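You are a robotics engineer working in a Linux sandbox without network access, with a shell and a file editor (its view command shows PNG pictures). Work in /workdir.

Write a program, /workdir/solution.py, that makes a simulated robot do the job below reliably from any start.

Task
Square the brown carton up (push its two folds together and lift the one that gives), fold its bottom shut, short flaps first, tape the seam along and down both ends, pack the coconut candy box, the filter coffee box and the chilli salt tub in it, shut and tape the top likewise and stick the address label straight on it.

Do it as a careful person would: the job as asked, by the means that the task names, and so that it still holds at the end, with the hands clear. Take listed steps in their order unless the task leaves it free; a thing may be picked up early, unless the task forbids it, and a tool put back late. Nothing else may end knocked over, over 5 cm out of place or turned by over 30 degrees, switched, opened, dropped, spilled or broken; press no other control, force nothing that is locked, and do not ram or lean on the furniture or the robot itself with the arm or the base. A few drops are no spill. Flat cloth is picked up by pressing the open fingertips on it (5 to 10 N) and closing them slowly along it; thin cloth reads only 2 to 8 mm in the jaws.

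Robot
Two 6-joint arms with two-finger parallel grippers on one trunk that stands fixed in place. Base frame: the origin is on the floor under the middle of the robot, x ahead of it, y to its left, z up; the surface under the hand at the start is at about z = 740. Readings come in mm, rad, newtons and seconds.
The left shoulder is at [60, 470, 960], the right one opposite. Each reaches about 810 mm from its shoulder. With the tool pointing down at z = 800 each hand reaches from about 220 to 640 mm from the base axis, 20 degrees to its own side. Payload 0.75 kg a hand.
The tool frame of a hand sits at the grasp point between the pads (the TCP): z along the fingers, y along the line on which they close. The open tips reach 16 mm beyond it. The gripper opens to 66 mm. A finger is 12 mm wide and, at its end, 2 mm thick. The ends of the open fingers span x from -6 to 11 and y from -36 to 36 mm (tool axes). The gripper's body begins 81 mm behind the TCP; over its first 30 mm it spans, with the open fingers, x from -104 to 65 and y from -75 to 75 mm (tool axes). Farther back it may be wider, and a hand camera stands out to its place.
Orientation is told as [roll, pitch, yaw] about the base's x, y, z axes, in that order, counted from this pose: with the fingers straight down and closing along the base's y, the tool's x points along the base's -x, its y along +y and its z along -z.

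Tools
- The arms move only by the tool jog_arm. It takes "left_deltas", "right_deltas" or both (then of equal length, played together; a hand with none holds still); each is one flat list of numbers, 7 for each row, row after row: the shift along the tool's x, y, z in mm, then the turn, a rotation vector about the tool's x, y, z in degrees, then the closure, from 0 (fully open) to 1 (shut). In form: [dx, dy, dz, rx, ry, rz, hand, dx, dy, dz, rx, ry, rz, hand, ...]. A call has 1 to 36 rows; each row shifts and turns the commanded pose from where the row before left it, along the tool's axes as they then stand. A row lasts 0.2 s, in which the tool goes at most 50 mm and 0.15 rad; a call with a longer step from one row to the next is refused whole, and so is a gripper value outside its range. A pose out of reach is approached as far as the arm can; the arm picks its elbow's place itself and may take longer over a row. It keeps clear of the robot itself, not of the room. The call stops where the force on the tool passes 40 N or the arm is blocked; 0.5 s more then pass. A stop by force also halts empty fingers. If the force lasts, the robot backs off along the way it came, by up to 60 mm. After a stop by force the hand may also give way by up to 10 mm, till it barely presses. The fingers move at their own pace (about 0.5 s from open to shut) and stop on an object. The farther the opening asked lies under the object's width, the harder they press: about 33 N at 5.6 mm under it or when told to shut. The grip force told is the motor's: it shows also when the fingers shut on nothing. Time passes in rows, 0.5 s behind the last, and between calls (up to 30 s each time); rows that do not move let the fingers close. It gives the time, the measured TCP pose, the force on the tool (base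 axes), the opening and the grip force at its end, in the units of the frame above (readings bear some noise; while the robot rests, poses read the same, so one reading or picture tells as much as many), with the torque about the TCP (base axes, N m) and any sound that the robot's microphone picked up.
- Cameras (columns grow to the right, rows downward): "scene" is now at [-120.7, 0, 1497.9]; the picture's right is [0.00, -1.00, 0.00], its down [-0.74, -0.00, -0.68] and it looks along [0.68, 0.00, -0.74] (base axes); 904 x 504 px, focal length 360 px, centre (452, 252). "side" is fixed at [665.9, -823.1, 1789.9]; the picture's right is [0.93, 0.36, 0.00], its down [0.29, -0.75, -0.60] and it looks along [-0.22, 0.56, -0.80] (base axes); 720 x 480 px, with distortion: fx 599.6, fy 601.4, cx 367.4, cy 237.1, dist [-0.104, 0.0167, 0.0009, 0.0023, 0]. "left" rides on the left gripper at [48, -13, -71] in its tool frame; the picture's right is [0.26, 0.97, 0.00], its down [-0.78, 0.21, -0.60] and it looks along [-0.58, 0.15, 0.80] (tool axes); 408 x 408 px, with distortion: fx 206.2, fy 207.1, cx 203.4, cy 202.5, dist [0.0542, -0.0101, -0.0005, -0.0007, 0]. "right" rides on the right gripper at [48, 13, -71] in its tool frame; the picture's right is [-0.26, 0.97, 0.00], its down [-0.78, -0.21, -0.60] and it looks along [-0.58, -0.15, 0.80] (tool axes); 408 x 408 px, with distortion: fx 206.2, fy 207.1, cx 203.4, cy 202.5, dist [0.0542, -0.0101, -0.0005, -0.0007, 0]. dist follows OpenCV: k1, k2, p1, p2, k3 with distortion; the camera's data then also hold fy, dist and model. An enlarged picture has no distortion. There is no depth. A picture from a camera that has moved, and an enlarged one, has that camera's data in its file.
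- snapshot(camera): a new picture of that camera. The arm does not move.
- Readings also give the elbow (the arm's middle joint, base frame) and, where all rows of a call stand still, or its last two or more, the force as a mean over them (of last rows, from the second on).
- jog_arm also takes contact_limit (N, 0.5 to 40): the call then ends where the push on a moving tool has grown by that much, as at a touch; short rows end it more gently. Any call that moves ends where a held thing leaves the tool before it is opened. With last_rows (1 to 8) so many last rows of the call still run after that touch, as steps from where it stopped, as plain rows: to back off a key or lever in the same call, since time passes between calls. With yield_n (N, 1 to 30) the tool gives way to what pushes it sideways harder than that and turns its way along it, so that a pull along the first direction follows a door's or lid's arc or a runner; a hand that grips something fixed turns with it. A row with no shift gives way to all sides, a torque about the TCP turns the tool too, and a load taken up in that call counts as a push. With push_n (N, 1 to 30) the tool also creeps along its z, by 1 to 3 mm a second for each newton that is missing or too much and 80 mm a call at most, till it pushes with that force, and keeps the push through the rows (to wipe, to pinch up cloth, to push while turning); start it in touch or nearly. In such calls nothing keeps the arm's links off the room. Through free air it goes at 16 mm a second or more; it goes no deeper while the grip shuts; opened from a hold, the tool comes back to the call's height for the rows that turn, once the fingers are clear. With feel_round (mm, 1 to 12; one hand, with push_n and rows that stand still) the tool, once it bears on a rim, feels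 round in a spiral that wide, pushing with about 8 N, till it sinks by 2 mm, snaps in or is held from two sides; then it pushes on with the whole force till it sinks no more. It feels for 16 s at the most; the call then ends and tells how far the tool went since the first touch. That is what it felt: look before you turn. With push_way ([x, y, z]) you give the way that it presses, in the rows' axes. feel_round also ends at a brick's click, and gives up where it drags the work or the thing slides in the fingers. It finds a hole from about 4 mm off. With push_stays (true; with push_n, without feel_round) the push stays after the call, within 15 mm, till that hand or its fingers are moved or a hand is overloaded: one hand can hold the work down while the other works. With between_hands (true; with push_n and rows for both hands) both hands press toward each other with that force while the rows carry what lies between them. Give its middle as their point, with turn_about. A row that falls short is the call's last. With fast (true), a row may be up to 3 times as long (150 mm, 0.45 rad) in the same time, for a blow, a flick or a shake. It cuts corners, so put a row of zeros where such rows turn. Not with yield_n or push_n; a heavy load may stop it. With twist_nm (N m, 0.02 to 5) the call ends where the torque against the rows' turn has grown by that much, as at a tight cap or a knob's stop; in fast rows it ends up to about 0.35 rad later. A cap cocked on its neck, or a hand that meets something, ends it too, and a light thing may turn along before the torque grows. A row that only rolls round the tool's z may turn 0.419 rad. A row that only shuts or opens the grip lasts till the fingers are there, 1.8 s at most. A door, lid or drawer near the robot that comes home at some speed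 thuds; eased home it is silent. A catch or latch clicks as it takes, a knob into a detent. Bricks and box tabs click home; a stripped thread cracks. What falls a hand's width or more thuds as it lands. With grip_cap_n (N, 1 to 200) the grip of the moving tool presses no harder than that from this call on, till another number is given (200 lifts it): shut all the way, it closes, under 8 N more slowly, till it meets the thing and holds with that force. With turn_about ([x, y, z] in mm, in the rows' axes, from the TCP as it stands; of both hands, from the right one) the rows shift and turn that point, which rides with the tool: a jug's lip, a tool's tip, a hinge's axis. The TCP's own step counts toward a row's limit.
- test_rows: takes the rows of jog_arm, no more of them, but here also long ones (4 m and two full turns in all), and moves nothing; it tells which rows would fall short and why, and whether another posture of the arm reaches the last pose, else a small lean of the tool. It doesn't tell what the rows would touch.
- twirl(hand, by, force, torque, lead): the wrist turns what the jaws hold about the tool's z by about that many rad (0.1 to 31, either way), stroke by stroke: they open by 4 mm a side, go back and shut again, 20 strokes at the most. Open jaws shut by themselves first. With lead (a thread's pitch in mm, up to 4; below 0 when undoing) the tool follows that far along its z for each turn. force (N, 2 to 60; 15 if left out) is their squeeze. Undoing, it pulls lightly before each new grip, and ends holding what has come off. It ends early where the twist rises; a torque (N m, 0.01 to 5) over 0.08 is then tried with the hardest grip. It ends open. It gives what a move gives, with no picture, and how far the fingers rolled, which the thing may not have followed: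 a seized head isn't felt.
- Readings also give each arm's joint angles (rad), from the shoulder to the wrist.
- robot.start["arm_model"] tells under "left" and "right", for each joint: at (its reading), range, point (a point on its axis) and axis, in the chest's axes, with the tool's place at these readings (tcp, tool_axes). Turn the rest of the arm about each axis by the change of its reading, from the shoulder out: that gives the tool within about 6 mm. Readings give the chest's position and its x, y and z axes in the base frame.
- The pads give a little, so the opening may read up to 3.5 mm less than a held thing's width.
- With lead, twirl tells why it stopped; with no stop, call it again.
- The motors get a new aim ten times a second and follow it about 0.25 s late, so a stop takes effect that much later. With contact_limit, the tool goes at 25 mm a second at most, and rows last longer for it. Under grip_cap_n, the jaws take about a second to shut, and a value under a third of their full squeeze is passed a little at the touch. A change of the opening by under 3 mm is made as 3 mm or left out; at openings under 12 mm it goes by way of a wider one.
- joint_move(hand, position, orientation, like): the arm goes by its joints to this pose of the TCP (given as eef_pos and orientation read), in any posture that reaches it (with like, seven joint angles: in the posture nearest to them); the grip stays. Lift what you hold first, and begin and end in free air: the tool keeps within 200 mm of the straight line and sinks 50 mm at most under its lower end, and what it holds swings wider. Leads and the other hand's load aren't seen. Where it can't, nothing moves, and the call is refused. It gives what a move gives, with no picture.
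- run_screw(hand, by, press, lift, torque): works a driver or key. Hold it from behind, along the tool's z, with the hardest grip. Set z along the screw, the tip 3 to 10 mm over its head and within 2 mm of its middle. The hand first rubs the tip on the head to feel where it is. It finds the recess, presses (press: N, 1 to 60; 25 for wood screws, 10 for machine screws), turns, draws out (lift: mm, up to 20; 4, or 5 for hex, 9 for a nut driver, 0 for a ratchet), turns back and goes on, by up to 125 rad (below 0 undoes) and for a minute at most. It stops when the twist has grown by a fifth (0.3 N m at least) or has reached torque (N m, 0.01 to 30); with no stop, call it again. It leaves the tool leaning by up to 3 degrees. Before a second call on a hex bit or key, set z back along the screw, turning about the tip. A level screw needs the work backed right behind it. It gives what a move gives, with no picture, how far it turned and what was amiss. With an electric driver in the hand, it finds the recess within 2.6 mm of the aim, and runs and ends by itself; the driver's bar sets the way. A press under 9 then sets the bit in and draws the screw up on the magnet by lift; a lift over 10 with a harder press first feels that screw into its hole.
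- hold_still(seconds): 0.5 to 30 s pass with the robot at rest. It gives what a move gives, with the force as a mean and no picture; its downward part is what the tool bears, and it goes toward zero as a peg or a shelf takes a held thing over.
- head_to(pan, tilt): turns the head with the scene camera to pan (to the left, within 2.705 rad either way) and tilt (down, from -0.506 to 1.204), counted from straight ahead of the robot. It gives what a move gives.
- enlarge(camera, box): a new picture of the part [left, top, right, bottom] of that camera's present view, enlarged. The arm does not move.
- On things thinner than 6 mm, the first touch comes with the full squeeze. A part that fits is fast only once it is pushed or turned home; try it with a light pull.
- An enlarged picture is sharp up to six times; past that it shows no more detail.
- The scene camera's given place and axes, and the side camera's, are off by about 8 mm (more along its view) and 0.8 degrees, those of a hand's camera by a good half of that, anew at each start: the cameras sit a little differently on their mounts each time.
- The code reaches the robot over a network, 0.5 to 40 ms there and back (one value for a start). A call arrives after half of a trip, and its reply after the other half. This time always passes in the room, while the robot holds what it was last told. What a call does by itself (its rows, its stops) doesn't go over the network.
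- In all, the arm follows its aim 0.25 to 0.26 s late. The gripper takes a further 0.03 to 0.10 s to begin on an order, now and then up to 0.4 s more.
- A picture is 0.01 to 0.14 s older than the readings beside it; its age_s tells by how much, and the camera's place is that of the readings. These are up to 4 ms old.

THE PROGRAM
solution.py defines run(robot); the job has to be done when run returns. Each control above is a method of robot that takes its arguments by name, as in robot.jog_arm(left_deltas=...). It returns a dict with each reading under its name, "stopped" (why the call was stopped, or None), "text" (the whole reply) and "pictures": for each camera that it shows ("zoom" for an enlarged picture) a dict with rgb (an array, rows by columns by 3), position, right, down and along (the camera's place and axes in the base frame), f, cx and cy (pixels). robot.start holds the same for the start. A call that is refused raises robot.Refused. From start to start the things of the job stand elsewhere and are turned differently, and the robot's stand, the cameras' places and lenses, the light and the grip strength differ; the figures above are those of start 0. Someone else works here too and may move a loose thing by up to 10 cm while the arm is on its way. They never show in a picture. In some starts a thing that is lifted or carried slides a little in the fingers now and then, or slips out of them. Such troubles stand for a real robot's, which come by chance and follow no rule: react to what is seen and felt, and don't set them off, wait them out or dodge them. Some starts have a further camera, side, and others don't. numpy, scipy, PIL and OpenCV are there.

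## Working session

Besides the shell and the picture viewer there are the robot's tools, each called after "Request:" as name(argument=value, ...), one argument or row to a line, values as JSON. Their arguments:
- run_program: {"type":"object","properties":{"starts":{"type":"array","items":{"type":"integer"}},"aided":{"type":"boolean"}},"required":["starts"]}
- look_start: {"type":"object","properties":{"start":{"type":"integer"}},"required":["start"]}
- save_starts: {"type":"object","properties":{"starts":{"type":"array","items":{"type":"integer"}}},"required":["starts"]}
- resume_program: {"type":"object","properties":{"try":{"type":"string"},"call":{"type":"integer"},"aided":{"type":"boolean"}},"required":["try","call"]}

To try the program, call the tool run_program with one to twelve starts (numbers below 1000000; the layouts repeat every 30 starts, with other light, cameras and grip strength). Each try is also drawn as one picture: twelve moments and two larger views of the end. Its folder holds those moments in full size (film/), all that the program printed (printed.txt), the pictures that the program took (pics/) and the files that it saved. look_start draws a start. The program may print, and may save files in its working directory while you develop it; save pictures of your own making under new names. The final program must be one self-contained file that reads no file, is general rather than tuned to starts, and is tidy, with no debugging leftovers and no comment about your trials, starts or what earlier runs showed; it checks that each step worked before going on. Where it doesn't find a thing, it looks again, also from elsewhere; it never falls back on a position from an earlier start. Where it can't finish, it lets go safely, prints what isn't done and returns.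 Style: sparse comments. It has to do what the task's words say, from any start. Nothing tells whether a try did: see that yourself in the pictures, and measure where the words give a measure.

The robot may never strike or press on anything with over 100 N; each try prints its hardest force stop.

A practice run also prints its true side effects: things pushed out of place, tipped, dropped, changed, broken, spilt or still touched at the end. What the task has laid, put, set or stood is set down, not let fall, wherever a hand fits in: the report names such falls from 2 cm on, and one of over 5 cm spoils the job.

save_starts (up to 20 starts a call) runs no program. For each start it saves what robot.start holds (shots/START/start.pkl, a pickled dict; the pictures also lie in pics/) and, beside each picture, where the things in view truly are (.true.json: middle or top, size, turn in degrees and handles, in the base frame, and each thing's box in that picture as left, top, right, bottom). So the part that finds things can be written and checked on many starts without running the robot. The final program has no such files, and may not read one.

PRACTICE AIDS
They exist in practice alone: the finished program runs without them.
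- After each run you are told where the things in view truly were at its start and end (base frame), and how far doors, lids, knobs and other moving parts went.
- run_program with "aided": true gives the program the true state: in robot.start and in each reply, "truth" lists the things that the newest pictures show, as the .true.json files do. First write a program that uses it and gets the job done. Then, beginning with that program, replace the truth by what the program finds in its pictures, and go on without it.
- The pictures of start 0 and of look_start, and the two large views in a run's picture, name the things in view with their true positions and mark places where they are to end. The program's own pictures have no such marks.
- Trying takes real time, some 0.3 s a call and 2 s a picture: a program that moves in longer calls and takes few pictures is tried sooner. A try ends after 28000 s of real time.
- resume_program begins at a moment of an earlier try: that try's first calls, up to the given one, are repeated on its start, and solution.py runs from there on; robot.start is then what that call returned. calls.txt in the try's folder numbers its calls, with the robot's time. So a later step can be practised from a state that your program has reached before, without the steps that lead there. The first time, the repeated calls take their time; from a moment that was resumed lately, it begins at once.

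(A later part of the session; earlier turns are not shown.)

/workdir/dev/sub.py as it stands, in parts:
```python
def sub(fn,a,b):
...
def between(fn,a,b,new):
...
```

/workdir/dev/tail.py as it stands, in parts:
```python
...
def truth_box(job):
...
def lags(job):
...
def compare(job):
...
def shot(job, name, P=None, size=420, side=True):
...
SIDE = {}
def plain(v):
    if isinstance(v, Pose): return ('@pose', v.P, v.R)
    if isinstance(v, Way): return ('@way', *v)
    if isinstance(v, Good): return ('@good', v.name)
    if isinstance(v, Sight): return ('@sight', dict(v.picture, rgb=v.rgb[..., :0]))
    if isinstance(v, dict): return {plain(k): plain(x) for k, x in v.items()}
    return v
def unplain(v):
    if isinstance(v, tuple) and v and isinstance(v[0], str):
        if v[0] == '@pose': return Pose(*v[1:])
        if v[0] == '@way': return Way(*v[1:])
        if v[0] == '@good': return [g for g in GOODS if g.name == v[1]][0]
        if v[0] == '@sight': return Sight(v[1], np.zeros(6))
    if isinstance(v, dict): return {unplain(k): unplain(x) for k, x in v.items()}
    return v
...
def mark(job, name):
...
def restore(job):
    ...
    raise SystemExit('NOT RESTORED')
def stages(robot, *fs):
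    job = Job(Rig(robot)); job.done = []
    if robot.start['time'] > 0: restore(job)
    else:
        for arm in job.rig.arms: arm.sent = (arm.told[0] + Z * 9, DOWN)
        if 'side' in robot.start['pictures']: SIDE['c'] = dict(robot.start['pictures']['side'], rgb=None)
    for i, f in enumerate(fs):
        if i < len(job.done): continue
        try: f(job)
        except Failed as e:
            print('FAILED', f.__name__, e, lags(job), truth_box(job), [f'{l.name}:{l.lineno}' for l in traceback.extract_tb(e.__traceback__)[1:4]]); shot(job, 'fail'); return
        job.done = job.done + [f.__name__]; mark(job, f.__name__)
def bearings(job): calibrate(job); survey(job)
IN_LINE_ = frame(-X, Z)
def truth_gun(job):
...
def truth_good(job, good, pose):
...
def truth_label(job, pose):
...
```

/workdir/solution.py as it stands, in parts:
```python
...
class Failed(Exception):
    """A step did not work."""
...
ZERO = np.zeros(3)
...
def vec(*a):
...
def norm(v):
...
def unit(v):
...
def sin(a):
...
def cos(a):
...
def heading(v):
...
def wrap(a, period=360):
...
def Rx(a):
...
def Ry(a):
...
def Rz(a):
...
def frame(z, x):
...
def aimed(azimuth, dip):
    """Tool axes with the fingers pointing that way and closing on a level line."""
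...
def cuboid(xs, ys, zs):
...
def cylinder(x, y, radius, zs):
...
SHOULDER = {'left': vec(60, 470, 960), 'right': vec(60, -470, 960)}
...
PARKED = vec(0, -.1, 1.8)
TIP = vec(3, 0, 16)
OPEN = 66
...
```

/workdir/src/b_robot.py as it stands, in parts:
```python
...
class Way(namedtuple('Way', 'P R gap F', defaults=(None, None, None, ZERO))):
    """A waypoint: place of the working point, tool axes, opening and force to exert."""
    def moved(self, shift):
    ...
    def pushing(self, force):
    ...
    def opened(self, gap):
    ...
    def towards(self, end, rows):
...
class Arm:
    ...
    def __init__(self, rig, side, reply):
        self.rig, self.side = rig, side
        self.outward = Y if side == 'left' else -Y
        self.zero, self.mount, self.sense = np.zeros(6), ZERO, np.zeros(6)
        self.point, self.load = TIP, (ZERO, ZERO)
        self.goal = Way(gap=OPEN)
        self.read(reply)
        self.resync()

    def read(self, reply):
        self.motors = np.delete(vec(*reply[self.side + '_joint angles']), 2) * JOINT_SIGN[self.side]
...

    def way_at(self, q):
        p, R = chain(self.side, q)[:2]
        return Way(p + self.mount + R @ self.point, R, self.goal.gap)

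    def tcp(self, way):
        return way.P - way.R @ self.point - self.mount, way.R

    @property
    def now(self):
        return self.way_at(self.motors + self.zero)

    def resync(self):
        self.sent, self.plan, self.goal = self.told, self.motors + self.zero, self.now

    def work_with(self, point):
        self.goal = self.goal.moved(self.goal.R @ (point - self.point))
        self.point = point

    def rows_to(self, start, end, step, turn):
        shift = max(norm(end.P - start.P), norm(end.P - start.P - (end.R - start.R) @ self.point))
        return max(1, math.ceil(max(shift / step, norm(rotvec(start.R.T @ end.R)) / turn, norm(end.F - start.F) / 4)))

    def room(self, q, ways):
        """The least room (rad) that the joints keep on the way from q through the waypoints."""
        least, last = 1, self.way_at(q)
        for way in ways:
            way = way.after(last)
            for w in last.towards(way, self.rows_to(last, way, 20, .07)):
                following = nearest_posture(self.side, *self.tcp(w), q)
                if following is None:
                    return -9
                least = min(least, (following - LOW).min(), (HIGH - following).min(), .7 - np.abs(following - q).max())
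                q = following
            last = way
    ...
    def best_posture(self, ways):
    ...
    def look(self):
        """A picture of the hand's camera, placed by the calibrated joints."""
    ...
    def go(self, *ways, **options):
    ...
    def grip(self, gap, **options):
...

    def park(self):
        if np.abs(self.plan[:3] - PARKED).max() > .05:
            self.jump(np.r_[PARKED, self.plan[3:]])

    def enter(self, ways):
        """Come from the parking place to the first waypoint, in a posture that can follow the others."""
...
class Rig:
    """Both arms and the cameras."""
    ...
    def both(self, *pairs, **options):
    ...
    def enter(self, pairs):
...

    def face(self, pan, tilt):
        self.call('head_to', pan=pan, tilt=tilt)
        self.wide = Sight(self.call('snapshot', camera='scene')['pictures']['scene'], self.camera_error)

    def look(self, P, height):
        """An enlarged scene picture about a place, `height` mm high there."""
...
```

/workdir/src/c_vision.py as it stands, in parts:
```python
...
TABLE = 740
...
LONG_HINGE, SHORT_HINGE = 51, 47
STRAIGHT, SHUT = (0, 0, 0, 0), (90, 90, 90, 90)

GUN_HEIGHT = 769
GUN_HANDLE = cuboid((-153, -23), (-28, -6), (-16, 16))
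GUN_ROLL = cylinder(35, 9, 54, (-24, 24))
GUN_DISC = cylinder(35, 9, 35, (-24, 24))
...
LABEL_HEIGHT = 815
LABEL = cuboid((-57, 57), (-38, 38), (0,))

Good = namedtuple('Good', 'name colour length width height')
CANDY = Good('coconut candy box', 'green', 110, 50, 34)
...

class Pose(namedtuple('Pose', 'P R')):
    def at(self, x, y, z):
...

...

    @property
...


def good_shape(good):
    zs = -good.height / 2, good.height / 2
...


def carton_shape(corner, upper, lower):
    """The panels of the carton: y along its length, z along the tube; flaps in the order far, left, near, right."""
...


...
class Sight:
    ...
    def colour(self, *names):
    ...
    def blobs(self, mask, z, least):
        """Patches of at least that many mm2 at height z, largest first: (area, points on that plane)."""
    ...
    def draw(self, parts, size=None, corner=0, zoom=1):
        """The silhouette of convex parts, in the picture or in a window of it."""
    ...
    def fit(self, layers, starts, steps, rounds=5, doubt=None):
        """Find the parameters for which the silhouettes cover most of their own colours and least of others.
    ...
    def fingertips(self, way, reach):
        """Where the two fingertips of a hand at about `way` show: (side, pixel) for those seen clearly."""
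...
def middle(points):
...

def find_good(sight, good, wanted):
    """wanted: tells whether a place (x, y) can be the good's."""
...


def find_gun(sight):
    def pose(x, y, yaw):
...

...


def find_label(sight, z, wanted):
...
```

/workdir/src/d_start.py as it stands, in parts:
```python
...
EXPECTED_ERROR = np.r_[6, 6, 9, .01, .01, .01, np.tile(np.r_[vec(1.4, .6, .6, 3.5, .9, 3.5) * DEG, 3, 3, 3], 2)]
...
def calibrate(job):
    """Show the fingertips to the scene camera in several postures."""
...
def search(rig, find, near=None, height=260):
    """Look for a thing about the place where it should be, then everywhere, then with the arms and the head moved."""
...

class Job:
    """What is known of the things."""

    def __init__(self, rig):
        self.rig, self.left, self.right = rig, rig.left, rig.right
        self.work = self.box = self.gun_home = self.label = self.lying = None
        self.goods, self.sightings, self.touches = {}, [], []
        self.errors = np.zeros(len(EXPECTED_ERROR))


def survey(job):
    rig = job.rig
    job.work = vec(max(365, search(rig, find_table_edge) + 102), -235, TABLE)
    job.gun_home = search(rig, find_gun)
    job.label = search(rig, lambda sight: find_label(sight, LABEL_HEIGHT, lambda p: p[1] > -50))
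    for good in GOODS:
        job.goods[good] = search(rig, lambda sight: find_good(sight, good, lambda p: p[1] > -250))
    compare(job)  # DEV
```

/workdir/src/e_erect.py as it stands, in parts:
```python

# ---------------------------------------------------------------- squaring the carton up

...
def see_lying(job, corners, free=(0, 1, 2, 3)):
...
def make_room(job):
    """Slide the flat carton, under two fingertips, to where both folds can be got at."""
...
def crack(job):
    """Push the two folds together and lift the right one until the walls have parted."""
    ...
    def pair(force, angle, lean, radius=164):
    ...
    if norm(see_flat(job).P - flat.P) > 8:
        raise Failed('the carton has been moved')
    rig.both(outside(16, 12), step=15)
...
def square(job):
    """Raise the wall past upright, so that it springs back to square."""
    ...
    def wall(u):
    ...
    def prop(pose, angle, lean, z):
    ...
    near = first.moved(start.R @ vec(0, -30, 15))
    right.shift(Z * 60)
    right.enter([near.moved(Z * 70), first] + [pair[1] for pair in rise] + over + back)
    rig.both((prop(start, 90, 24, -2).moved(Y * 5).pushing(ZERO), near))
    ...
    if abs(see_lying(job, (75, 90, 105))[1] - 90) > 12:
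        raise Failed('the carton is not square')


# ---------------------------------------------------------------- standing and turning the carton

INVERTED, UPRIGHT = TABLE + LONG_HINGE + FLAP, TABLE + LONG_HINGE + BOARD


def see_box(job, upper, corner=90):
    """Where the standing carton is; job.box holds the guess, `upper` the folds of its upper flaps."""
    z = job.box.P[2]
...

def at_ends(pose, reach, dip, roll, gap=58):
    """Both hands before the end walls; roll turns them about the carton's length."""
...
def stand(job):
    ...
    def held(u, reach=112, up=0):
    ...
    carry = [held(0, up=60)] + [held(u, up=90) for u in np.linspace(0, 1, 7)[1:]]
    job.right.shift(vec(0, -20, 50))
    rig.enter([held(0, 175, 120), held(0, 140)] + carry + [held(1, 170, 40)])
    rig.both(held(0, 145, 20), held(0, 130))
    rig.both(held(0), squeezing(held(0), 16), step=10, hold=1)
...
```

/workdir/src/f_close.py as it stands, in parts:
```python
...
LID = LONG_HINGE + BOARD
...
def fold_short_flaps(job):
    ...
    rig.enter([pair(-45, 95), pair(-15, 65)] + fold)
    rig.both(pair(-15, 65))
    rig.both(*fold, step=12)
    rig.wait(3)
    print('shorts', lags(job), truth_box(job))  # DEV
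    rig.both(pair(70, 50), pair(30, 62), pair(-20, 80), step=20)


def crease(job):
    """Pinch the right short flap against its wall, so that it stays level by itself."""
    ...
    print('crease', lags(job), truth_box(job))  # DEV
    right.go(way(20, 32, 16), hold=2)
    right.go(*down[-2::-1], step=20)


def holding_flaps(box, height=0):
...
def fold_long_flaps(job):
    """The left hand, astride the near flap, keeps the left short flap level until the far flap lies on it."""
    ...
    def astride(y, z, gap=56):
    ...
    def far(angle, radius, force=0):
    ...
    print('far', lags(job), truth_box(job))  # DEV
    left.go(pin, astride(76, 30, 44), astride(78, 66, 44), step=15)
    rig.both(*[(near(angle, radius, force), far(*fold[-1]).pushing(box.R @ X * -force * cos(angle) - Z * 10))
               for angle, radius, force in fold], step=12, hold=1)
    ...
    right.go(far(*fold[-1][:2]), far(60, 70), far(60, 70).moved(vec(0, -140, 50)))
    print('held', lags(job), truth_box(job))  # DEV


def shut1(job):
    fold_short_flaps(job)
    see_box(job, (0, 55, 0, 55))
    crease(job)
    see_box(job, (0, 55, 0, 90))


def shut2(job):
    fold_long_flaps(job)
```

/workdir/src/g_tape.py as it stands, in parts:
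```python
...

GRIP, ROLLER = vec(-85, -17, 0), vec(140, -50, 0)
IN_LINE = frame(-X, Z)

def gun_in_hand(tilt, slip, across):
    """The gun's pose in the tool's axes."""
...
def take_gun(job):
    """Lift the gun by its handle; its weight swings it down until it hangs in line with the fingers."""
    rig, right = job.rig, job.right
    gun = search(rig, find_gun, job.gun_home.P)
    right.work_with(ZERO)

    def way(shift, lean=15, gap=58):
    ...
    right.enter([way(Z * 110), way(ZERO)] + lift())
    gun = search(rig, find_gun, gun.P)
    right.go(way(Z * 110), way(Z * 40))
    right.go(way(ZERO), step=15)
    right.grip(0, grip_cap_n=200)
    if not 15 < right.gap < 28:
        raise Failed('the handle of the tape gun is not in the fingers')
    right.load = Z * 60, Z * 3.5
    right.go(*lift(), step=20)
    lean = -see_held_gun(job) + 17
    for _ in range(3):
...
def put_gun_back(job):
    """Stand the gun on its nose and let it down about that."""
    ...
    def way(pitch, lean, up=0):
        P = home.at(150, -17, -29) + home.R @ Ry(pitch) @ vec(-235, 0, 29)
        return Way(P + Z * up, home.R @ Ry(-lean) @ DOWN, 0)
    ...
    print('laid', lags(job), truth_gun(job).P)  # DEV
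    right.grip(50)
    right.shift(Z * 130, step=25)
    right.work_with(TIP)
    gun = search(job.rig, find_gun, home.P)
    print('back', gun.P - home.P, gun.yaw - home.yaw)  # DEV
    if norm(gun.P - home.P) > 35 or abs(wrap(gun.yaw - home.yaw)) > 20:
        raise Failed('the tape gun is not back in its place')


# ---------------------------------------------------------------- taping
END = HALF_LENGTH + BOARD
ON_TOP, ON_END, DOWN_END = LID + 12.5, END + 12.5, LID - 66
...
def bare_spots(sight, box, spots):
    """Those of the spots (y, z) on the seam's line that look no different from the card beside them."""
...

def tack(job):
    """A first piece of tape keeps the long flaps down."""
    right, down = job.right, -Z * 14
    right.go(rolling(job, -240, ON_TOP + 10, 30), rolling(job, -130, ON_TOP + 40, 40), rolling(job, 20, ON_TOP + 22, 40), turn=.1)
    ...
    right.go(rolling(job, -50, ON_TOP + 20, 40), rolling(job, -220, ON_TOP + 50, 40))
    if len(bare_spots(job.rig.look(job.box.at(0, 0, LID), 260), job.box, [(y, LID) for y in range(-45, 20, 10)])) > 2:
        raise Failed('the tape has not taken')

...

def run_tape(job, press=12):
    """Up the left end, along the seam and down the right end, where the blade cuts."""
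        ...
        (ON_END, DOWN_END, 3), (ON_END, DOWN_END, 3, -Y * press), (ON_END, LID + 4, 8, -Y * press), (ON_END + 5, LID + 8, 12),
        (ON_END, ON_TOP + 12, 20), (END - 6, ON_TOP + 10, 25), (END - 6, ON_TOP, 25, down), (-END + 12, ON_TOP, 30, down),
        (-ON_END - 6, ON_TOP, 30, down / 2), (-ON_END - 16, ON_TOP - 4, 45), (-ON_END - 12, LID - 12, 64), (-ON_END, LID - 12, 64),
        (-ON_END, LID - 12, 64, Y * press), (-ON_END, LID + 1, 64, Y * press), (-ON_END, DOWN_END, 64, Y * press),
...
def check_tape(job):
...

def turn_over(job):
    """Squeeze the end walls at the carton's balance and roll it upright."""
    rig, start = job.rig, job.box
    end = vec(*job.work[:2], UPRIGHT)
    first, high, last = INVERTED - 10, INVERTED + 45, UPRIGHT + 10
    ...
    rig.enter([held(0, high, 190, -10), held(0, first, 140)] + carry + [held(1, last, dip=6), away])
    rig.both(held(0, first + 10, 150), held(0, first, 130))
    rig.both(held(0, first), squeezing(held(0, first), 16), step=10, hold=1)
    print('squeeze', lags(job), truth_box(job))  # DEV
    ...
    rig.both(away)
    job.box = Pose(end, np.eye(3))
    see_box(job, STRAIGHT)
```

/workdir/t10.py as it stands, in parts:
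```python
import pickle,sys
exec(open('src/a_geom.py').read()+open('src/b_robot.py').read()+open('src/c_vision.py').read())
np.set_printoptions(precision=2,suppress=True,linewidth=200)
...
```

View /tmp/m.png

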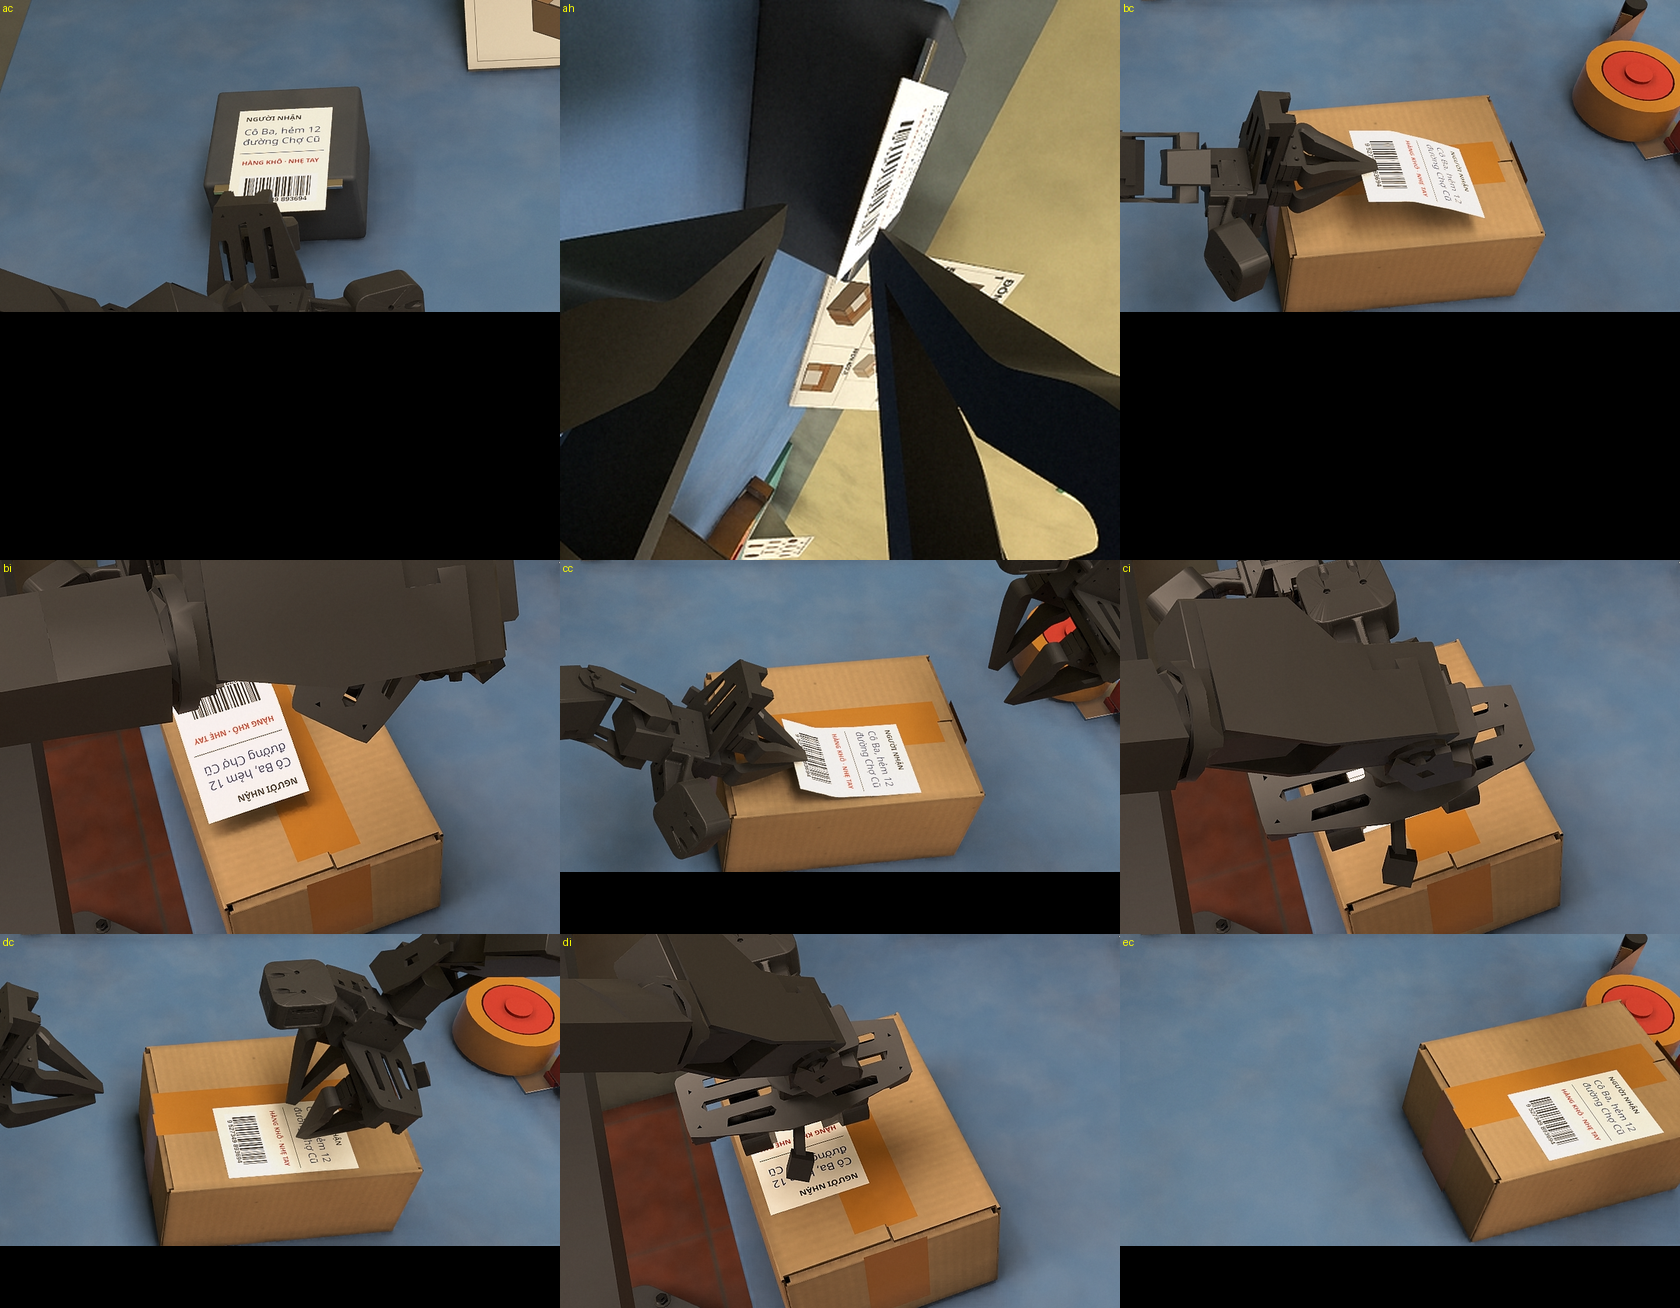

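```bash
cd /workdir; python3 - <<'E'
import sys; sys.path.insert(0,'dev')
from sub import *

# ---- vision: goods in other attitudes
f='src/c_vision.py'
between(f,"Good = namedtuple","class Pose",'''Good = namedtuple('Good', 'name colour length width height axis')
CANDY = Good('coconut candy box', 'green', 110, 50, 34, None)
COFFEE = Good('filter coffee box', 'red', 90, 52, 40, None)
TUB = Good('chilli salt tub', 'orange', 54, 54, 46, 'z')
GOODS = CANDY, TUB, COFFEE


''')
between(f,"def good_shape","def carton_shape",'''def on_its_side(good):
    return good._replace(width=good.height, height=good.width, axis=good.axis and 'y')


def good_shape(good):
    x, y, z = (vec(-.5, .5) * size for size in good[2:5])
    if good.axis == 'z':
        return cylinder(0, 0, x[1], z)
    return cylinder(0, 0, x[1], y) @ Rx(90) if good.axis else cuboid(x, y, z)


''')
between(f,"def find_good","def find_gun",'''def fit_good(sight, good, starts, floor, others):
    def pose(x, y, yaw):
        return Pose(vec(x, y, floor + good.height / 2), Rz(yaw))

    layer = lambda *x: [pose(*x).place(good_shape(good))], [good.colour], others
    x, quality = sight.fit([layer], starts, (4, 4, 8 * (good.axis != 'z')))
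    return pose(*x), quality


def find_good(sight, good, wanted):
    """The good as it stands or lies, and its pose. wanted: tells whether a place (x, y) can be the good's."""
    mask = cv2.morphologyEx(sight.colour(good.colour).astype(np.uint8), cv2.MORPH_CLOSE, np.ones((5, 5)))
    for _, outline in sight.blobs(mask, TABLE + good.height / 2, .3 * good.length * good.width):
        if not wanted(middle(outline)):
            continue
        patch, options = sight.draw([outline]), []
        for form, bonus in ((good, .01), (on_its_side(good), 0)):
            starts = [(*middle(outline), yaw) for yaw in range(0, 180, 180 if form.axis == 'z' else 30)]
            pose, quality = fit_good(sight, form, starts, TABLE, ['table'])
            drawn = sight.draw([pose.place(good_shape(form))])
            options.append((quality * (patch * drawn).sum() / patch.sum() + bonus, form, pose))
        quality, form, pose = max(options, key=lambda o: o[0])
        print('good', good.colour, [round(o[0], 3) for o in options], end=' ')  # DEV
        if quality > .8:
            return form, pose
    raise Failed(f'the {good.name} is not seen')


''')

# ---- start
f='src/d_start.py'
between(f,"class Job:",None,'''class Job:
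    """What is known of the things, and how often the present step has been tried."""

    def __init__(self, rig):
        self.rig, self.left, self.right = rig, rig.left, rig.right
        self.edge = self.work = self.lying = self.box = self.label = None
        self.gun = self.gun_home = self.gun_left = None
        self.goods, self.packed, self.sightings, self.touches = {}, {}, [], []
        self.errors = np.zeros(len(EXPECTED_ERROR))
        self.folded, self.tries = False, 0


def see_label(job):
    near = job.label and job.label.P
    job.label = search(job.rig, lambda sight: find_label(sight, LABEL_HEIGHT, lambda p: p[1] > -50), near)
    return job.label


def see_goods(job):
    """Look for the goods that are not packed yet."""
    def wanted(p):
        return norm(p - job.gun_home.at(*GRIP)[:2]) > 70 and norm(p - job.gun_home.at(35, 9, 0)[:2]) > 70

    known = {good.name: pose.P for good, pose in job.goods.items()}
    job.goods = dict(search(job.rig, lambda sight: find_good(sight, good, wanted), known.get(good.name))
                     for good in GOODS if good.name not in job.packed)


def survey(job):
    rig = job.rig
    calibrate(job)
    job.edge = search(rig, find_table_edge)
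    job.work = vec(max(365, job.edge + 102), -235, TABLE)
    job.gun_home = job.gun_left = search(rig, find_gun)
    see_label(job)
    see_goods(job)
    compare(job)  # DEV
''')

# ---- erect
f='src/e_erect.py'
sub(f,'''    right.shift(Z * 60)
    right.enter([near''','''    if left.parked:
        left.enter([prop(start, 90, 24, -2).moved(vec(0, 30, z)).pushing(ZERO) for z in (130, 0)] + [pair[0] for pair in rise])
        left.go(prop(start, 90, 24, 10).moved(Y * 20).pushing(ZERO))
    else:
        right.shift(Z * 60)
    right.enter([near''')
sub(f,'''        raise Failed('the carton is not square')
''','''        raise Failed('the carton is not square')


def square_up(job):
    if job.lying is None or see_lying(job, (2, 20, 45, 70, 95))[1] < 18:
        make_room(job)
        crack(job)
    if abs(job.lying[3] - 90) > 8:
        square(job)
''')
sub(f,'''    job.right.shift(vec(0, -20, 50))
    rig.enter([held(0, 175, 120), held(0, 140)] + carry + [held(1, 170, 40)])
''','''    withdraw(job)
    rig.enter([held(0, 175, 120), held(0, 140)] + carry + [held(1, 170, 40)])
    if norm(see_lying(job, (corner,))[0].P - wall.P) > 10:
        raise Failed('the carton has been moved')
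''')
sub(f,'''def at_ends(''','''def unmoved(job, upper):
    before = job.box
    box = see_box(job, upper)
    if norm(box.P - before.P) > 10 or abs(box.yaw - before.yaw) > 5:
        job.box = box
        raise Failed('the carton has been moved')


def at_ends(''')
sub(f,'''        job.box = box
        raise Failed('the carton has been moved')''','''        raise Failed('the carton has been moved')''')
sub('src/b_robot.py','''    def park(self):
        if np.abs(self.plan[:3] - PARKED).max() > .05:
''','''    @property
    def parked(self):
        return np.abs(self.plan[:3] - PARKED).max() < .05

    def withdraw(self):
        """Stop pressing, draw the empty hand back and up, and park it."""
        self.load = ZERO, ZERO
        self.work_with(TIP)
        here = self.now
        for back, up in ((30, 110), (60, 50), (80, 0), (0, 40)):
            way = here.moved(Z * up - here.R[:, 2] * back)
            if not self.parked and self.room(self.plan, [way]) > 0:
                self.go(here, way, step=20)
                break
        self.park()

    def park(self):
        if not self.parked:
''')
sub('src/b_robot.py','''    def face(self''','''    def withdraw(self):
        for arm in self.arms:
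            arm.withdraw()

    def face(self''')
sub(f,"    withdraw(job)\n","    rig.withdraw()\n")

# ---- closing
f='src/f_close.py'
sub(f,'''    rig.both(pair(-15, 65))
''','''    unmoved(job, STRAIGHT)
    rig.both(pair(-15, 65))
''')
sub(f,'''    rig.both(pair(70, 50), pair(30, 62), pair(-20, 80), step=20)
''','''    short = max(arm.now.P[2] - arm.goal.P[2] for arm in rig.arms)
    rig.both(pair(70, 50), pair(30, 62), pair(-20, 80), step=20)
    if short > 12:
        raise Failed('the short flaps did not go down')
''')
sub(f,'''    right.go(way(20, 32, 16), hold=2)
    right.go(*down[-2::-1], step=20)
''','''    pinched = right.gap
    right.go(way(20, 32, 16), hold=2)
    right.go(*down[-2::-1], step=20)
    if pinched > 28:
        raise Failed('the short flap did not crease')
''')
sub(f,'''    left.go(pin, astride(76, 30, 44), astride(78, 66, 44), step=15)
''','''    if right.now.P[2] - right.goal.P[2] > 12:
        right.go(far(40, 66), far(-5, 75), far(-20, 130), step=15)
        left.go(pin, astride(76, 30, 44), astride(78, 66, 44), astride(150, 70), step=15)
        raise Failed('the far long flap did not go down')
    left.go(pin, astride(76, 30, 44), astride(78, 66, 44), step=15)
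    job.folded = True
''')
between(f,"    print('held', lags(job)",None,'''    print('held', lags(job), truth_box(job))  # DEV


def hold_flaps(job):
    """Press both long flaps down from above, unless the left hand is on them already."""
    left = job.left
    if left.parked:
        box = see_box(job, (70, 90, 70, 90))
        left.enter([holding_flaps(box, 100).moved(Y * 100), holding_flaps(box, 80), holding_flaps(box)])
        left.go(holding_flaps(box, 70))
        left.go(holding_flaps(box), holding_flaps(box).pushing(-Z * 14), step=10, hold=1)
    if left.now.P[2] - left.goal.P[2] > 10:
        raise Failed('the long flaps do not lie flat')


def shut(job):
    if not job.folded:
        see_box(job, STRAIGHT)
        fold_short_flaps(job)
        see_box(job, (0, 55, 0, 55))
        crease(job)
        see_box(job, (0, 55, 0, 90))
        fold_long_flaps(job)
    hold_flaps(job)
''')

# ---- tape
f='src/g_tape.py'
sub(f,"GRIP, ROLLER = vec(-85, -17, 0), vec(140, -50, 0)\n","")
sub('src/c_vision.py',"GUN_HEIGHT = 769\n","GUN_HEIGHT = 769\nGRIP, ROLLER = vec(-85, -17, 0), vec(140, -50, 0)\n")
sub(f,'''    gun = search(rig, find_gun, job.gun_home.P)
    right.work_with(ZERO)
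''','''    gun = search(rig, find_gun, job.gun_home.P)
    right.work_with(ZERO)
''')
sub(f,'''    gun = search(rig, find_gun, gun.P)
    right.go(way(Z * 110), way(Z * 40))
''','''    gun = search(rig, find_gun, gun.P)
    if job.gun_left and norm(gun.P - job.gun_left.P) > 15:
        job.gun_home = gun
    job.gun_left = gun
    right.go(way(Z * 110), way(Z * 40))
''')
sub(f,'''    if not 15 < right.gap < 28:
        raise Failed('the handle of the tape gun is not in the fingers')
''','''    if not 15 < right.gap < 28:
        right.grip(58)
        raise Failed('the handle of the tape gun is not in the fingers')
    job.gun, job.gun_left = gun_in_hand(0, 0, -4), None
''')
sub(f,"home.at(150, -17, -29)","home.at(141, -17, -29)")
sub(f,'''    right.grip(50)
    right.shift(Z * 130, step=25)
''','''    right.grip(50)
    job.gun = None
    right.shift(Z * 130, step=25)
''')
sub(f,'''    if norm(gun.P - home.P) > 35 or abs(wrap(gun.yaw - home.yaw)) > 20:
        raise Failed('the tape gun is not back in its place')
''','''    if norm(gun.P - home.P) > 35 or abs(wrap(gun.yaw - home.yaw)) > 20:
        raise Failed('the tape gun is not back in its place')
    job.gun_left = gun
''')
sub(f,'''(-END + 12, ON_TOP, 30, down),
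        (-ON_END - 6, ON_TOP, 30, down / 2), (-ON_END - 16, ON_TOP - 4, 45),''','''(-END - 6, ON_TOP, 30, down),
        (-ON_END - 8, ON_TOP, 32, down / 2), (-ON_END - 18, ON_TOP - 4, 45),''')
sub(f,"def run_tape(job, press=12):","def run_tape(job, press):")
sub(f,'''def turn_over(job):''','''def tape(job):
    hold_flaps(job)
    take_gun(job)
    if seam_is_bare(job):
        tack(job)
    run_tape(job, min(12 + 3 * job.tries, 18))
    put_gun_back(job)
    if check_tape(job):
        raise Failed('the tape does not cover the seam and both ends')


def turn_over(job):''')
between(f,"def tack(job):","    right, down = job.right",'''def seam_is_bare(job):
    return len(bare_spots(job.rig.look(job.box.at(0, 0, LID), 260), job.box, [(y, LID) for y in range(-45, 20, 10)])) > 3


def tack(job):
    """A first piece of tape keeps the long flaps down."""
''')
between(f,"    if len(bare_spots(job.rig.look(job.box.at(0, 0, LID), 260), job.box, [(y, LID) for y in range(-45, 20, 10)])) > 2:","        raise Failed('the tape has not","    if seam_is_bare(job):\n")
sub(f,"    rig, start = job.rig, job.box\n","    rig, start = job.rig, see_box(job, SHUT)\n")
sub(f,'''    rig.both(held(0, first + 10, 150), held(0, first, 130))
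''','''    unmoved(job, SHUT)
    rig.both(held(0, first + 10, 150), held(0, first, 130))
''')
sub(f,'''    job.box = Pose(end, np.eye(3))
    see_box(job, STRAIGHT)
''','''    job.box, job.folded = Pose(end, np.eye(3)), False
    see_box(job, STRAIGHT)
''')
E
cat > src/h_pack.py <<'E'


# ---------------------------------------------------------------- packing

HAND_POINTS = np.vstack([
    cuboid((0, 6), (-35, 35), (16,)), cuboid((-4, 9), (-40, 40), (6,)), cuboid((-8, 12), (-45, 45), (-4,)),
    cuboid((-17, 20), (-55, 0, 55), (-27,)), cuboid((-27, 27), (-59, 0, 59), (-50,)),
    cuboid((-37, 20), range(-75, 76, 30), (-75, -97)), cuboid((-100, -70), (-22, 22), (-94,)),
    cuboid((-113, 60), (-22, 22), (-117,)), cuboid((60,), (0,), (-75,)), cuboid((-35, 35), (-35, 35), (-140, -200))])
BITE, PACKING_DIP, FLOOR = 16, 65, -SHORT_HINGE

# The right end stays empty, for the short flap there is bent far in.
Slot = namedtuple('Slot', 'x y azimuth roll offset')
SLOTS = {CANDY.name: Slot(27, 48, 0, 14, 14), TUB.name: Slot(-49, -10, 180, 0, 0), COFFEE.name: Slot(32, -10, 0, 0, 0)}


def obstacles(job, but):
    """Blocks (pose, half sizes) to keep clear of: the other goods, the carton, the label and its feeder."""
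    blocks = [(pose, vec(*good[2:5]) / 2) for good, pose in job.goods.items() if good != but]
    return blocks + [(job.box, vec(88, 118, 135)), (job.label, vec(58, 39, 4)),
                     (Pose(job.label.at(26, 0, -35), job.label.R), vec(61, 62, 38))]


def clearance(points, blocks):
    beyond = [np.abs((points - pose.P) @ pose.R) - half for pose, half in blocks]
    return min((np.linalg.norm(np.maximum(d, 0), axis=1) + np.minimum(d.max(1), 0)).min() for d in beyond)


def hand_points(way):
    return Pose(way.P - way.R @ TIP, way.R).place(HAND_POINTS)


def footprint(good, pose):
    return pose.place(cuboid(np.linspace(-.5, .5, 7) * good.length, np.linspace(-.5, .5, 3) * good.width, (0,)))


class Grasp(namedtuple('Grasp', 'good turn dip offset')):
    """How the fingers take a good across its width."""

    def on(self, pose, up=0, gap=OPEN):
        P = pose.at(*Rz(self.turn) @ vec(self.offset, 0, self.good.height / 2 - BITE))
        return Way(P + Z * up, pose.R @ aimed(self.turn, self.dip), gap)


def grasps(job, good, pose, dips, offset=0):
    """The grasps that have room, the roomiest first."""
    options = [Grasp(good, turn, dip, offset) for dip in dips for turn in range(0, 360, 30 if good.axis == 'z' else 180)]
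    rooms = {g: min(clearance(hand_points(g.on(pose, up)), obstacles(job, good)) for up in (0, 30, 60)) for g in options}
    return sorted((g for g in options if rooms[g] > 1), key=lambda g: -min(rooms[g], 8))


def into_carton(job, grasp, pose):
    box, (x, y, azimuth, roll, _) = job.box, SLOTS[grasp.good.name]
    R = box.R @ Rx(roll) @ aimed(azimuth, PACKING_DIP)
    low = FLOOR + grasp.good.height - BITE + 2 + roll / 3
    stops = (x / 2, y / 3, 185), (x * .7, y / 2, 100), (x * .9, y / 2, 30), (x, y, low + 20), (x, y, low)
    lifted = grasp.on(pose, 90, 0)
    beside = box.at(10, 205, 185) if pose.P[1] > box.P[1] + 205 else vec(*pose.P[:2], box.P[2] + 185)
    return [lifted, Way(beside, lifted.towards(Way(ZERO, R), 2)[0].R, 0)] + [Way(box.at(*stop), R, 0) for stop in stops]


def packing_grasp(job, good, pose):
    for grasp in grasps(job, good, pose, (PACKING_DIP,), SLOTS[good.name].offset):
        if job.right.best_posture([grasp.on(pose, 90), grasp.on(pose)] + into_carton(job, grasp, pose))[0] > .08:
            return grasp


def handover(job, good):
    """A grasp for the left hand and a free place where the right hand can take the good."""
    pose, blocks = job.goods[good], obstacles(job, good)
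    options = [g for g in grasps(job, good, pose, (85, 70, 55, 45))
               if job.left.best_posture([g.on(pose, 90), g.on(pose)])[0] > .08]
    places = [(x, y, yaw) for x in range(300, 521, 25) for y in range(-20, 171, 25) for yaw in (0, 30, 60) if x > job.edge + 65]
    for x, y, yaw in sorted(places, key=lambda p: math.hypot(p[0] - job.work[0], p[1] - 50) + abs(p[2] - 30)):
        there = Pose(vec(x, y, pose.P[2]), Rz(yaw))
        if not options or clearance(footprint(good, there), blocks) < 22 or not packing_grasp(job, good, there):
            continue
        for grasp in options:
            for turn in (0, -60) if good.axis == 'z' else (0, 180):
                place = Pose(there.P, there.R @ Rz(turn - grasp.turn))
                ways = [grasp.on(pose, 90), grasp.on(pose), grasp.on(pose, 90), grasp.on(place, 90), grasp.on(place)]
                if clearance(hand_points(ways[-1]), blocks) > 5 and job.left.best_posture(ways)[0] > .08:
                    return grasp, place


def pick(job, arm, grasp, onward):
    """Take the good, if a last look from close by still finds it in its place."""
    good, pose = grasp.good, job.goods[grasp.good]
    arm.enter([grasp.on(pose, 90), grasp.on(pose)] + onward)
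    arm.go(grasp.on(pose, 42), step=20)
    seen, quality = fit_good(arm.look(), good, [(*pose.P[:2], pose.yaw)], TABLE, ['table'])
    print('close', arm.side, good.colour, grasp[1:], (seen.P - pose.P).round(1)[:2], round(wrap(seen.yaw - pose.yaw), 1), round(quality, 2), truth_good(job, good, pose))  # DEV
    if quality < .7 or norm(seen.P - pose.P) > 16 or abs(wrap(seen.yaw - pose.yaw)) > 12:
        raise Failed(f'the {good.name} has been moved')
    arm.go(grasp.on(pose, 26), grasp.on(pose, 8), step=8)
    if arm.now.P[2] - arm.goal.P[2] < 5:
        arm.go(grasp.on(pose), step=8)
        arm.grip(0, grip_cap_n=10)
    print('gripped', lags(job), truth_good(job, good, pose))  # DEV
    if abs(arm.gap - good.width + 1.5) > 4:
        arm.grip(OPEN)
        raise Failed(f'the {good.name} is not in the fingers')


def carry(job, arm, good, ways):
    """Carry the good along the waypoints and let go of it at the last."""
    arm.load = TIP, Z * 1.2
    try:
        arm.go(*ways[:-2], step=22)
        arm.go(*ways[-2:], step=12)
    finally:
        print('carried', lags(job), truth_good(job, good, job.box), truth_box(job)[:45])  # DEV
        arm.load = ZERO, ZERO
        arm.grip(min(OPEN, good.width + 12))


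def drag(job, good):
    """Slide a good that is hemmed in to where it has more room, under the fingertips."""
    left, pose, blocks = job.left, job.goods[good], obstacles(job, good)

    def worth(shift):
        rooms = [clearance(footprint(good, pose) + shift * u, blocks) for u in (.25, .5, .75, 1)]
        end = pose.P + shift
        free = min(rooms) > 0 and end[0] > job.edge + 65
        return free, min(rooms[-1], 70) - norm(end[:2] - (job.work[0], 170)) / 5

    shift = max((Rz(a) @ X * length for a in range(0, 360, 20) for length in (45, 90)), key=worth)
    top = Way(pose.at(0, 0, good.height / 2), aimed(heading(pose.P - SHOULDER['left']), 62), 16)
    path = [top.moved(Z * 15), top.pushing(-Z * 5), top.moved(shift).pushing(unit(shift) * 2 - Z * 5), top.moved(shift + Z * 20)]
    left.enter([top.moved(Z * 90)] + path)
    left.go(*path, step=10)


def look_inside(job):
    """Which goods lie in the carton, and where, as the right hand's camera sees it from above."""
    right, box = job.right, job.box
    view = Way(box.at(0, -55, 160), box.R @ frame(vec(0, sin(-25), -cos(25)), Y), OPEN)
    if right.parked or right.room(right.plan, [view]) < .05:
        right.enter([view.moved(Z * 30), view])
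    right.go(view)
    sight = right.look()
    Image.fromarray(sight.rgb).save(f'in{job.rig.n}.png')  # DEV
    inside = sight.draw([box.place(cuboid((-80, 80), (-110, 110), (FLOOR, LID)))]) > 0
    job.packed = {}
    for good in GOODS:
        for _, outline in sight.blobs(sight.colour(good.colour) & inside, box.P[2] + FLOOR + good.height, 700)[:1]:
            job.packed[good.name] = (outline - box.P) @ box.R
            print('inside', good.colour, job.packed[good.name].min(0)[:2].round(), job.packed[good.name].max(0)[:2].round(), truth_good(job, good, box))  # DEV


def pack_next(job):
    """Pack the first good that can be got at, or bring it nearer to that."""
    left, right = job.left, job.right
    for good, pose in job.goods.items():
        if grasp := packing_grasp(job, good, pose):
            ways = into_carton(job, grasp, pose)
            pick(job, right, grasp, ways)
            carry(job, right, good, ways)
            right.go(*[way.opened(right.goal.gap) for way in ways[-2:1:-1]], step=20)
            return look_inside(job)
        if plan := handover(job, good):
            grasp, place = plan
            ways = [grasp.on(pose, 90, 0), grasp.on(place, 90, 0), grasp.on(place, 15, 0), grasp.on(place, -1, 0)]
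            pick(job, left, grasp, ways)
            job.goods[good] = place
            carry(job, left, good, ways)
            return left.shift(Z * 90, step=20)
    drag(job, next(iter(job.goods)))


def pack(job):
    if job.tries:
        see_box(job, STRAIGHT)
        look_inside(job)
    for _ in range(12):
        job.rig.withdraw()
        if len(job.packed) == len(GOODS):
            return
        see_box(job, STRAIGHT)
        see_label(job)
        see_goods(job)
        pack_next(job)
    raise Failed('the goods did not get into the carton')
E
cat > src/i_label.py <<'E'


# ---------------------------------------------------------------- the label

def pinching(label, x, z, dip, gap=0):
    """The fingers above and below the near end of a label at that pose."""
    return Way(label.at(x, 0, z), label.R @ aimed(0, dip) @ Rz(90), gap)


def label_place(box):
    return Pose(box.at(-39, 0, LID), box.R @ Rz(-90))


def laying(place):
    """The drooping end touches first, and stays where it is while the rest comes down."""
    return [pinching(place, *s) for s in ((-100, 110, 8), (-36, 58, 8), (-36, 32, 8), (-39, 12, 28))]


def take_label(job):
    left, label = job.left, see_label(job)
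    path = [pinching(label, *s) for s in ((-95, 90, 30, 26), (-80, -3, 24, 26), (-42, -3, 24, 26), (-45, 35, 24), (-60, 110, 15))]
    left.enter(path + laying(label_place(job.box)))
    left.go(path[1], step=20)
    share = job.rig.look(label.P, 240).share([label.place(LABEL)], 'white')
    print('label share', round(share, 2))  # DEV
    if share < .45:
        raise Failed('the label has been moved')
    left.go(path[2], step=10)
    left.grip(0, grip_cap_n=200)
    print('pinch', lags(job), truth_label(job, label))  # DEV
    left.go(path[3], step=10)
    left.go(path[4], *laying(label_place(job.box))[:2], step=20, hold=3)


def find_held_label(sight, way):
    """The pose that the label in the fingers would have if it lay level."""
    level = Pose(way.P, Rz(heading(way.R[:, 2])))

    def pose(along, aside, yaw):
        return Pose(level.at(0, aside, 0), level.R @ Rz(yaw)).at(42 + along, 0, 0), level.R @ Rz(yaw)

    def shape(along, aside, yaw, droop):
        P, R = pose(along, aside, yaw)
        start, parts = P - R @ vec(57, 0, -2), []
        for dip in (8, 8 + droop * .7, 8 + droop):
            parts.append(Pose(start, R @ Ry(dip)).place(cuboid((0, 38), (-38, 38), (0,))))
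            start = start + R @ Ry(dip) @ X * 38
        return parts

    x, quality = sight.fit([(shape, ['white'], ['card', 'amber', 'table'])], [(0, 0, yaw, 30) for yaw in (-20, 0, 20)], (4, 4, 4, 8))
    print('held label', x.round(1), round(quality, 2))  # DEV
    if quality < .8:
        raise Failed('the label is not seen in the fingers')
    return x


def stick_label(job):
    rig, left, right = job.rig, job.left, job.right
    rig.withdraw()
    box = see_box(job, SHUT)
    take_label(job)
    place = label_place(see_box(job, SHUT))
    along, aside, yaw, _ = find_held_label(rig.look(place.at(0, 0, 40), 220), left.now)
    print(truth_label(job, place))  # DEV
    shot(job, 'b', job.box.at(0, 0, 70), 280, False)  # DEV
    path = laying(place)

    def pressing(x, z=0, force=0, gap=36):
        return Way(place.at(x, 0, z), place.R @ aimed(180, 65), gap, -Z * force)

    def dab(x):
        right.go(pressing(x, 20), pressing(x), pressing(x, 0, 12), step=12, hold=3)
        print('dab', lags(job), truth_label(job, place))  # DEV
        right.go(pressing(x), pressing(x, 20), step=12)

    right.enter([pressing(110, 90), pressing(38, 25), pressing(-45)])
    left.go(*path[1:], step=8, turn=.06)
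    print('laid', lags(job), truth_label(job, place))  # DEV
    left.go(*path[-2:0:-1], step=8, turn=.06); print('relift', lags(job), truth_label(job, place)); left.go(*path[1:], step=8, turn=.06)  # DEV
    dab(38)
    dab(4)
    left.go(path[-1].moved(Z * 3).opened(12), hold=3)
    left.go(pinching(place, -80, 24, 28, 12), pinching(place, -150, 80, 28, 12), step=12)
    dab(-38)
    hold = holding_flaps(box).moved(box.R @ Y * 14)
    left.go(hold.moved(vec(0, 40, 70)), hold.moved(Z * 15), hold, hold.pushing(-Z * 20), step=20)
    for gap in (16, 56):
        right.go(pressing(-48, 15, 0, gap), pressing(-48, 0, 0, gap), pressing(-48, 0, 6, gap), pressing(48, 0, 6, gap),
                 pressing(48, 0, 0, gap), pressing(48, 20, 0, gap), step=12)
        print('wiped', lags(job), truth_label(job, place), truth_box(job)[:34])  # DEV
    rig.withdraw()
    check_label(job)


def check_label(job):
    place = label_place(see_box(job, SHUT))
    label = search(job.rig, lambda sight: find_label(sight, place.P[2], lambda p: norm(p - place.P[:2]) < 60), place.P)
    print('label at', ((label.P - place.P) @ job.box.R).round(1), round(wrap(label.yaw - place.yaw, 180), 1), truth_label(job, place))  # DEV
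    shot(job, 'end', job.box.at(0, 0, 30), 300)  # DEV
    if abs(wrap(label.yaw - place.yaw, 180)) > 8:
        raise Failed('the label is not straight')
E
cat > src/z_run.py <<'E'


# ---------------------------------------------------------------- the job

STEPS = [('finding the things', survey, 2), ('squaring the carton up', square_up, 5), ('standing it bottom up', stand, 3),
         ('folding the bottom shut', shut, 4), ('taping the bottom', tape, 6), ('turning the carton upright', turn_over, 3),
         ('packing the goods', pack, 8), ('folding the top shut', shut, 4), ('taping the top', tape, 6),
         ('sticking the label on', stick_label, 2)]


def let_go(job):
    """Put the tape gun down if it is in the hand, and park both arms."""
    for _ in range(3):
        try:
            if job.gun and job.right.gap > 10:
                job.right.shift(vec(0, -60, 60))
                put_gun_back(job)
            job.gun = None
            return job.rig.withdraw()
        except Failed as failure:
            print('While letting go:', failure)


def attempt(job, name, step, tries):
    for job.tries in range(tries):
        try:
            step(job)
            return True
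        except Failed as failure:
            print(f'Trouble {name}: {failure}.')
            trouble(job, failure)  # DEV
            let_go(job)
    return False


def run(robot):
    job = Job(Rig(robot))
    begin(job)  # DEV
    for done, step in enumerate(STEPS):
        if done < job.done: continue  # DEV
        if not attempt(job, *step):
            print('Not done:', ', '.join(name for name, _, _ in STEPS[done:]) + '.')
            return
        job.done = done + 1; mark(job, step[1].__name__)  # DEV
    print('The carton is packed, taped and labelled.')
E
python3 - <<'E'
import sys; sys.path.insert(0,'/workdir/dev')
from sub import *
f='/workdir/dev/tail.py'
between(f,"def stages(robot","IN_LINE_ = ",'''def begin(job):
    robot = job.rig.robot; job.done = 0
    if robot.start['time'] > 0: restore(job)
    elif 'side' in robot.start['pictures']: SIDE['c'] = dict(robot.start['pictures']['side'], rgb=None)
def trouble(job, e):
    print('  FAILED call', job.rig.n, 't', round(job.rig.t), lags(job), truth_box(job), [f'{l.name}:{l.lineno}' for l in traceback.extract_tb(e.__traceback__)[2:5]]); shot(job, f'fail{job.rig.n}')
import builtins
def print(*a, **k):
    with open('log.txt', 'a') as f: builtins.print(*a, **k, file=f)
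    if a and str(a[0]).startswith(('Trouble', 'Not done', 'The carton is', 'While')): builtins.print(*a, **k)
''')
sub(f,"return ('@good', v.name)","return ('@good', *v)")
sub(f,"return [g for g in GOODS if g.name == v[1]][0]","return Good(*v[1:])")
sub('/workdir/src/b_robot.py','''        self.read(reply)
        self.resync()

    def read''','''        self.read(reply)
        self.resync()

    def read''')
E
cat > mk3.sh <<'E'
#!/bin/bash
# dev build: ./mk3.sh [extra files]
cat src/[a-z]_*.py dev/tail.py "$@" > solution.py
python3 -c "import solution"
E
chmod +x mk3.sh; ./mk3.sh
sed -n '/^def calibrate/,/^def touch/p' src/d_start.py | head -20; python3 -m pyflakes solution.py 2>/dev/null | head
```

```text
def calibrate(job):
    """Show the fingertips to the scene camera in several postures."""
    rig = job.rig
    rig.park()
    rig.face(*HEAD)
    rig.wide.colour('table')
    rig.table_colour = rig.wide.table_colour
    shots = []
    for arm in rig.arms:
        poses = np.array(SHOWING) * JOINT_SIGN[arm.side]
        arm.jump(np.r_[PARKED, poses[0, 3:]])
        for q in poses:
            arm.jump(q)
            shots.append((arm, arm.motors, arm.gap, rig.look(arm.now.P, 230)))
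        arm.park()
        arm.jump(np.r_[PARKED, RESTING])
    for reach in (45, 15, 6):
        job.sightings = []
        for arm, motors, gap, sight in shots:
            sight.correct(rig.camera_error)
```

```bash
cd /workdir; python3 - <<'E'
import re,ast,builtins
src=open('solution.py').read(); t=ast.parse(src)
import solution as S
names={n.id for n in ast.walk(t) if isinstance(n,ast.Name) and isinstance(n.ctx,ast.Load)}
stored={n.id for n in ast.walk(t) if isinstance(n,ast.Name) and isinstance(n.ctx,ast.Store)}|{a.arg for n in ast.walk(t) if isinstance(n,ast.arguments) for a in n.args+n.kwonlyargs+[x for x in (n.vararg,n.kwarg) if x]}|{n.name for n in ast.walk(t) if isinstance(n,(ast.FunctionDef,ast.ExceptHandler))}
print(names-stored-set(dir(S))-set(dir(builtins)))
E
```

```text
set()
```

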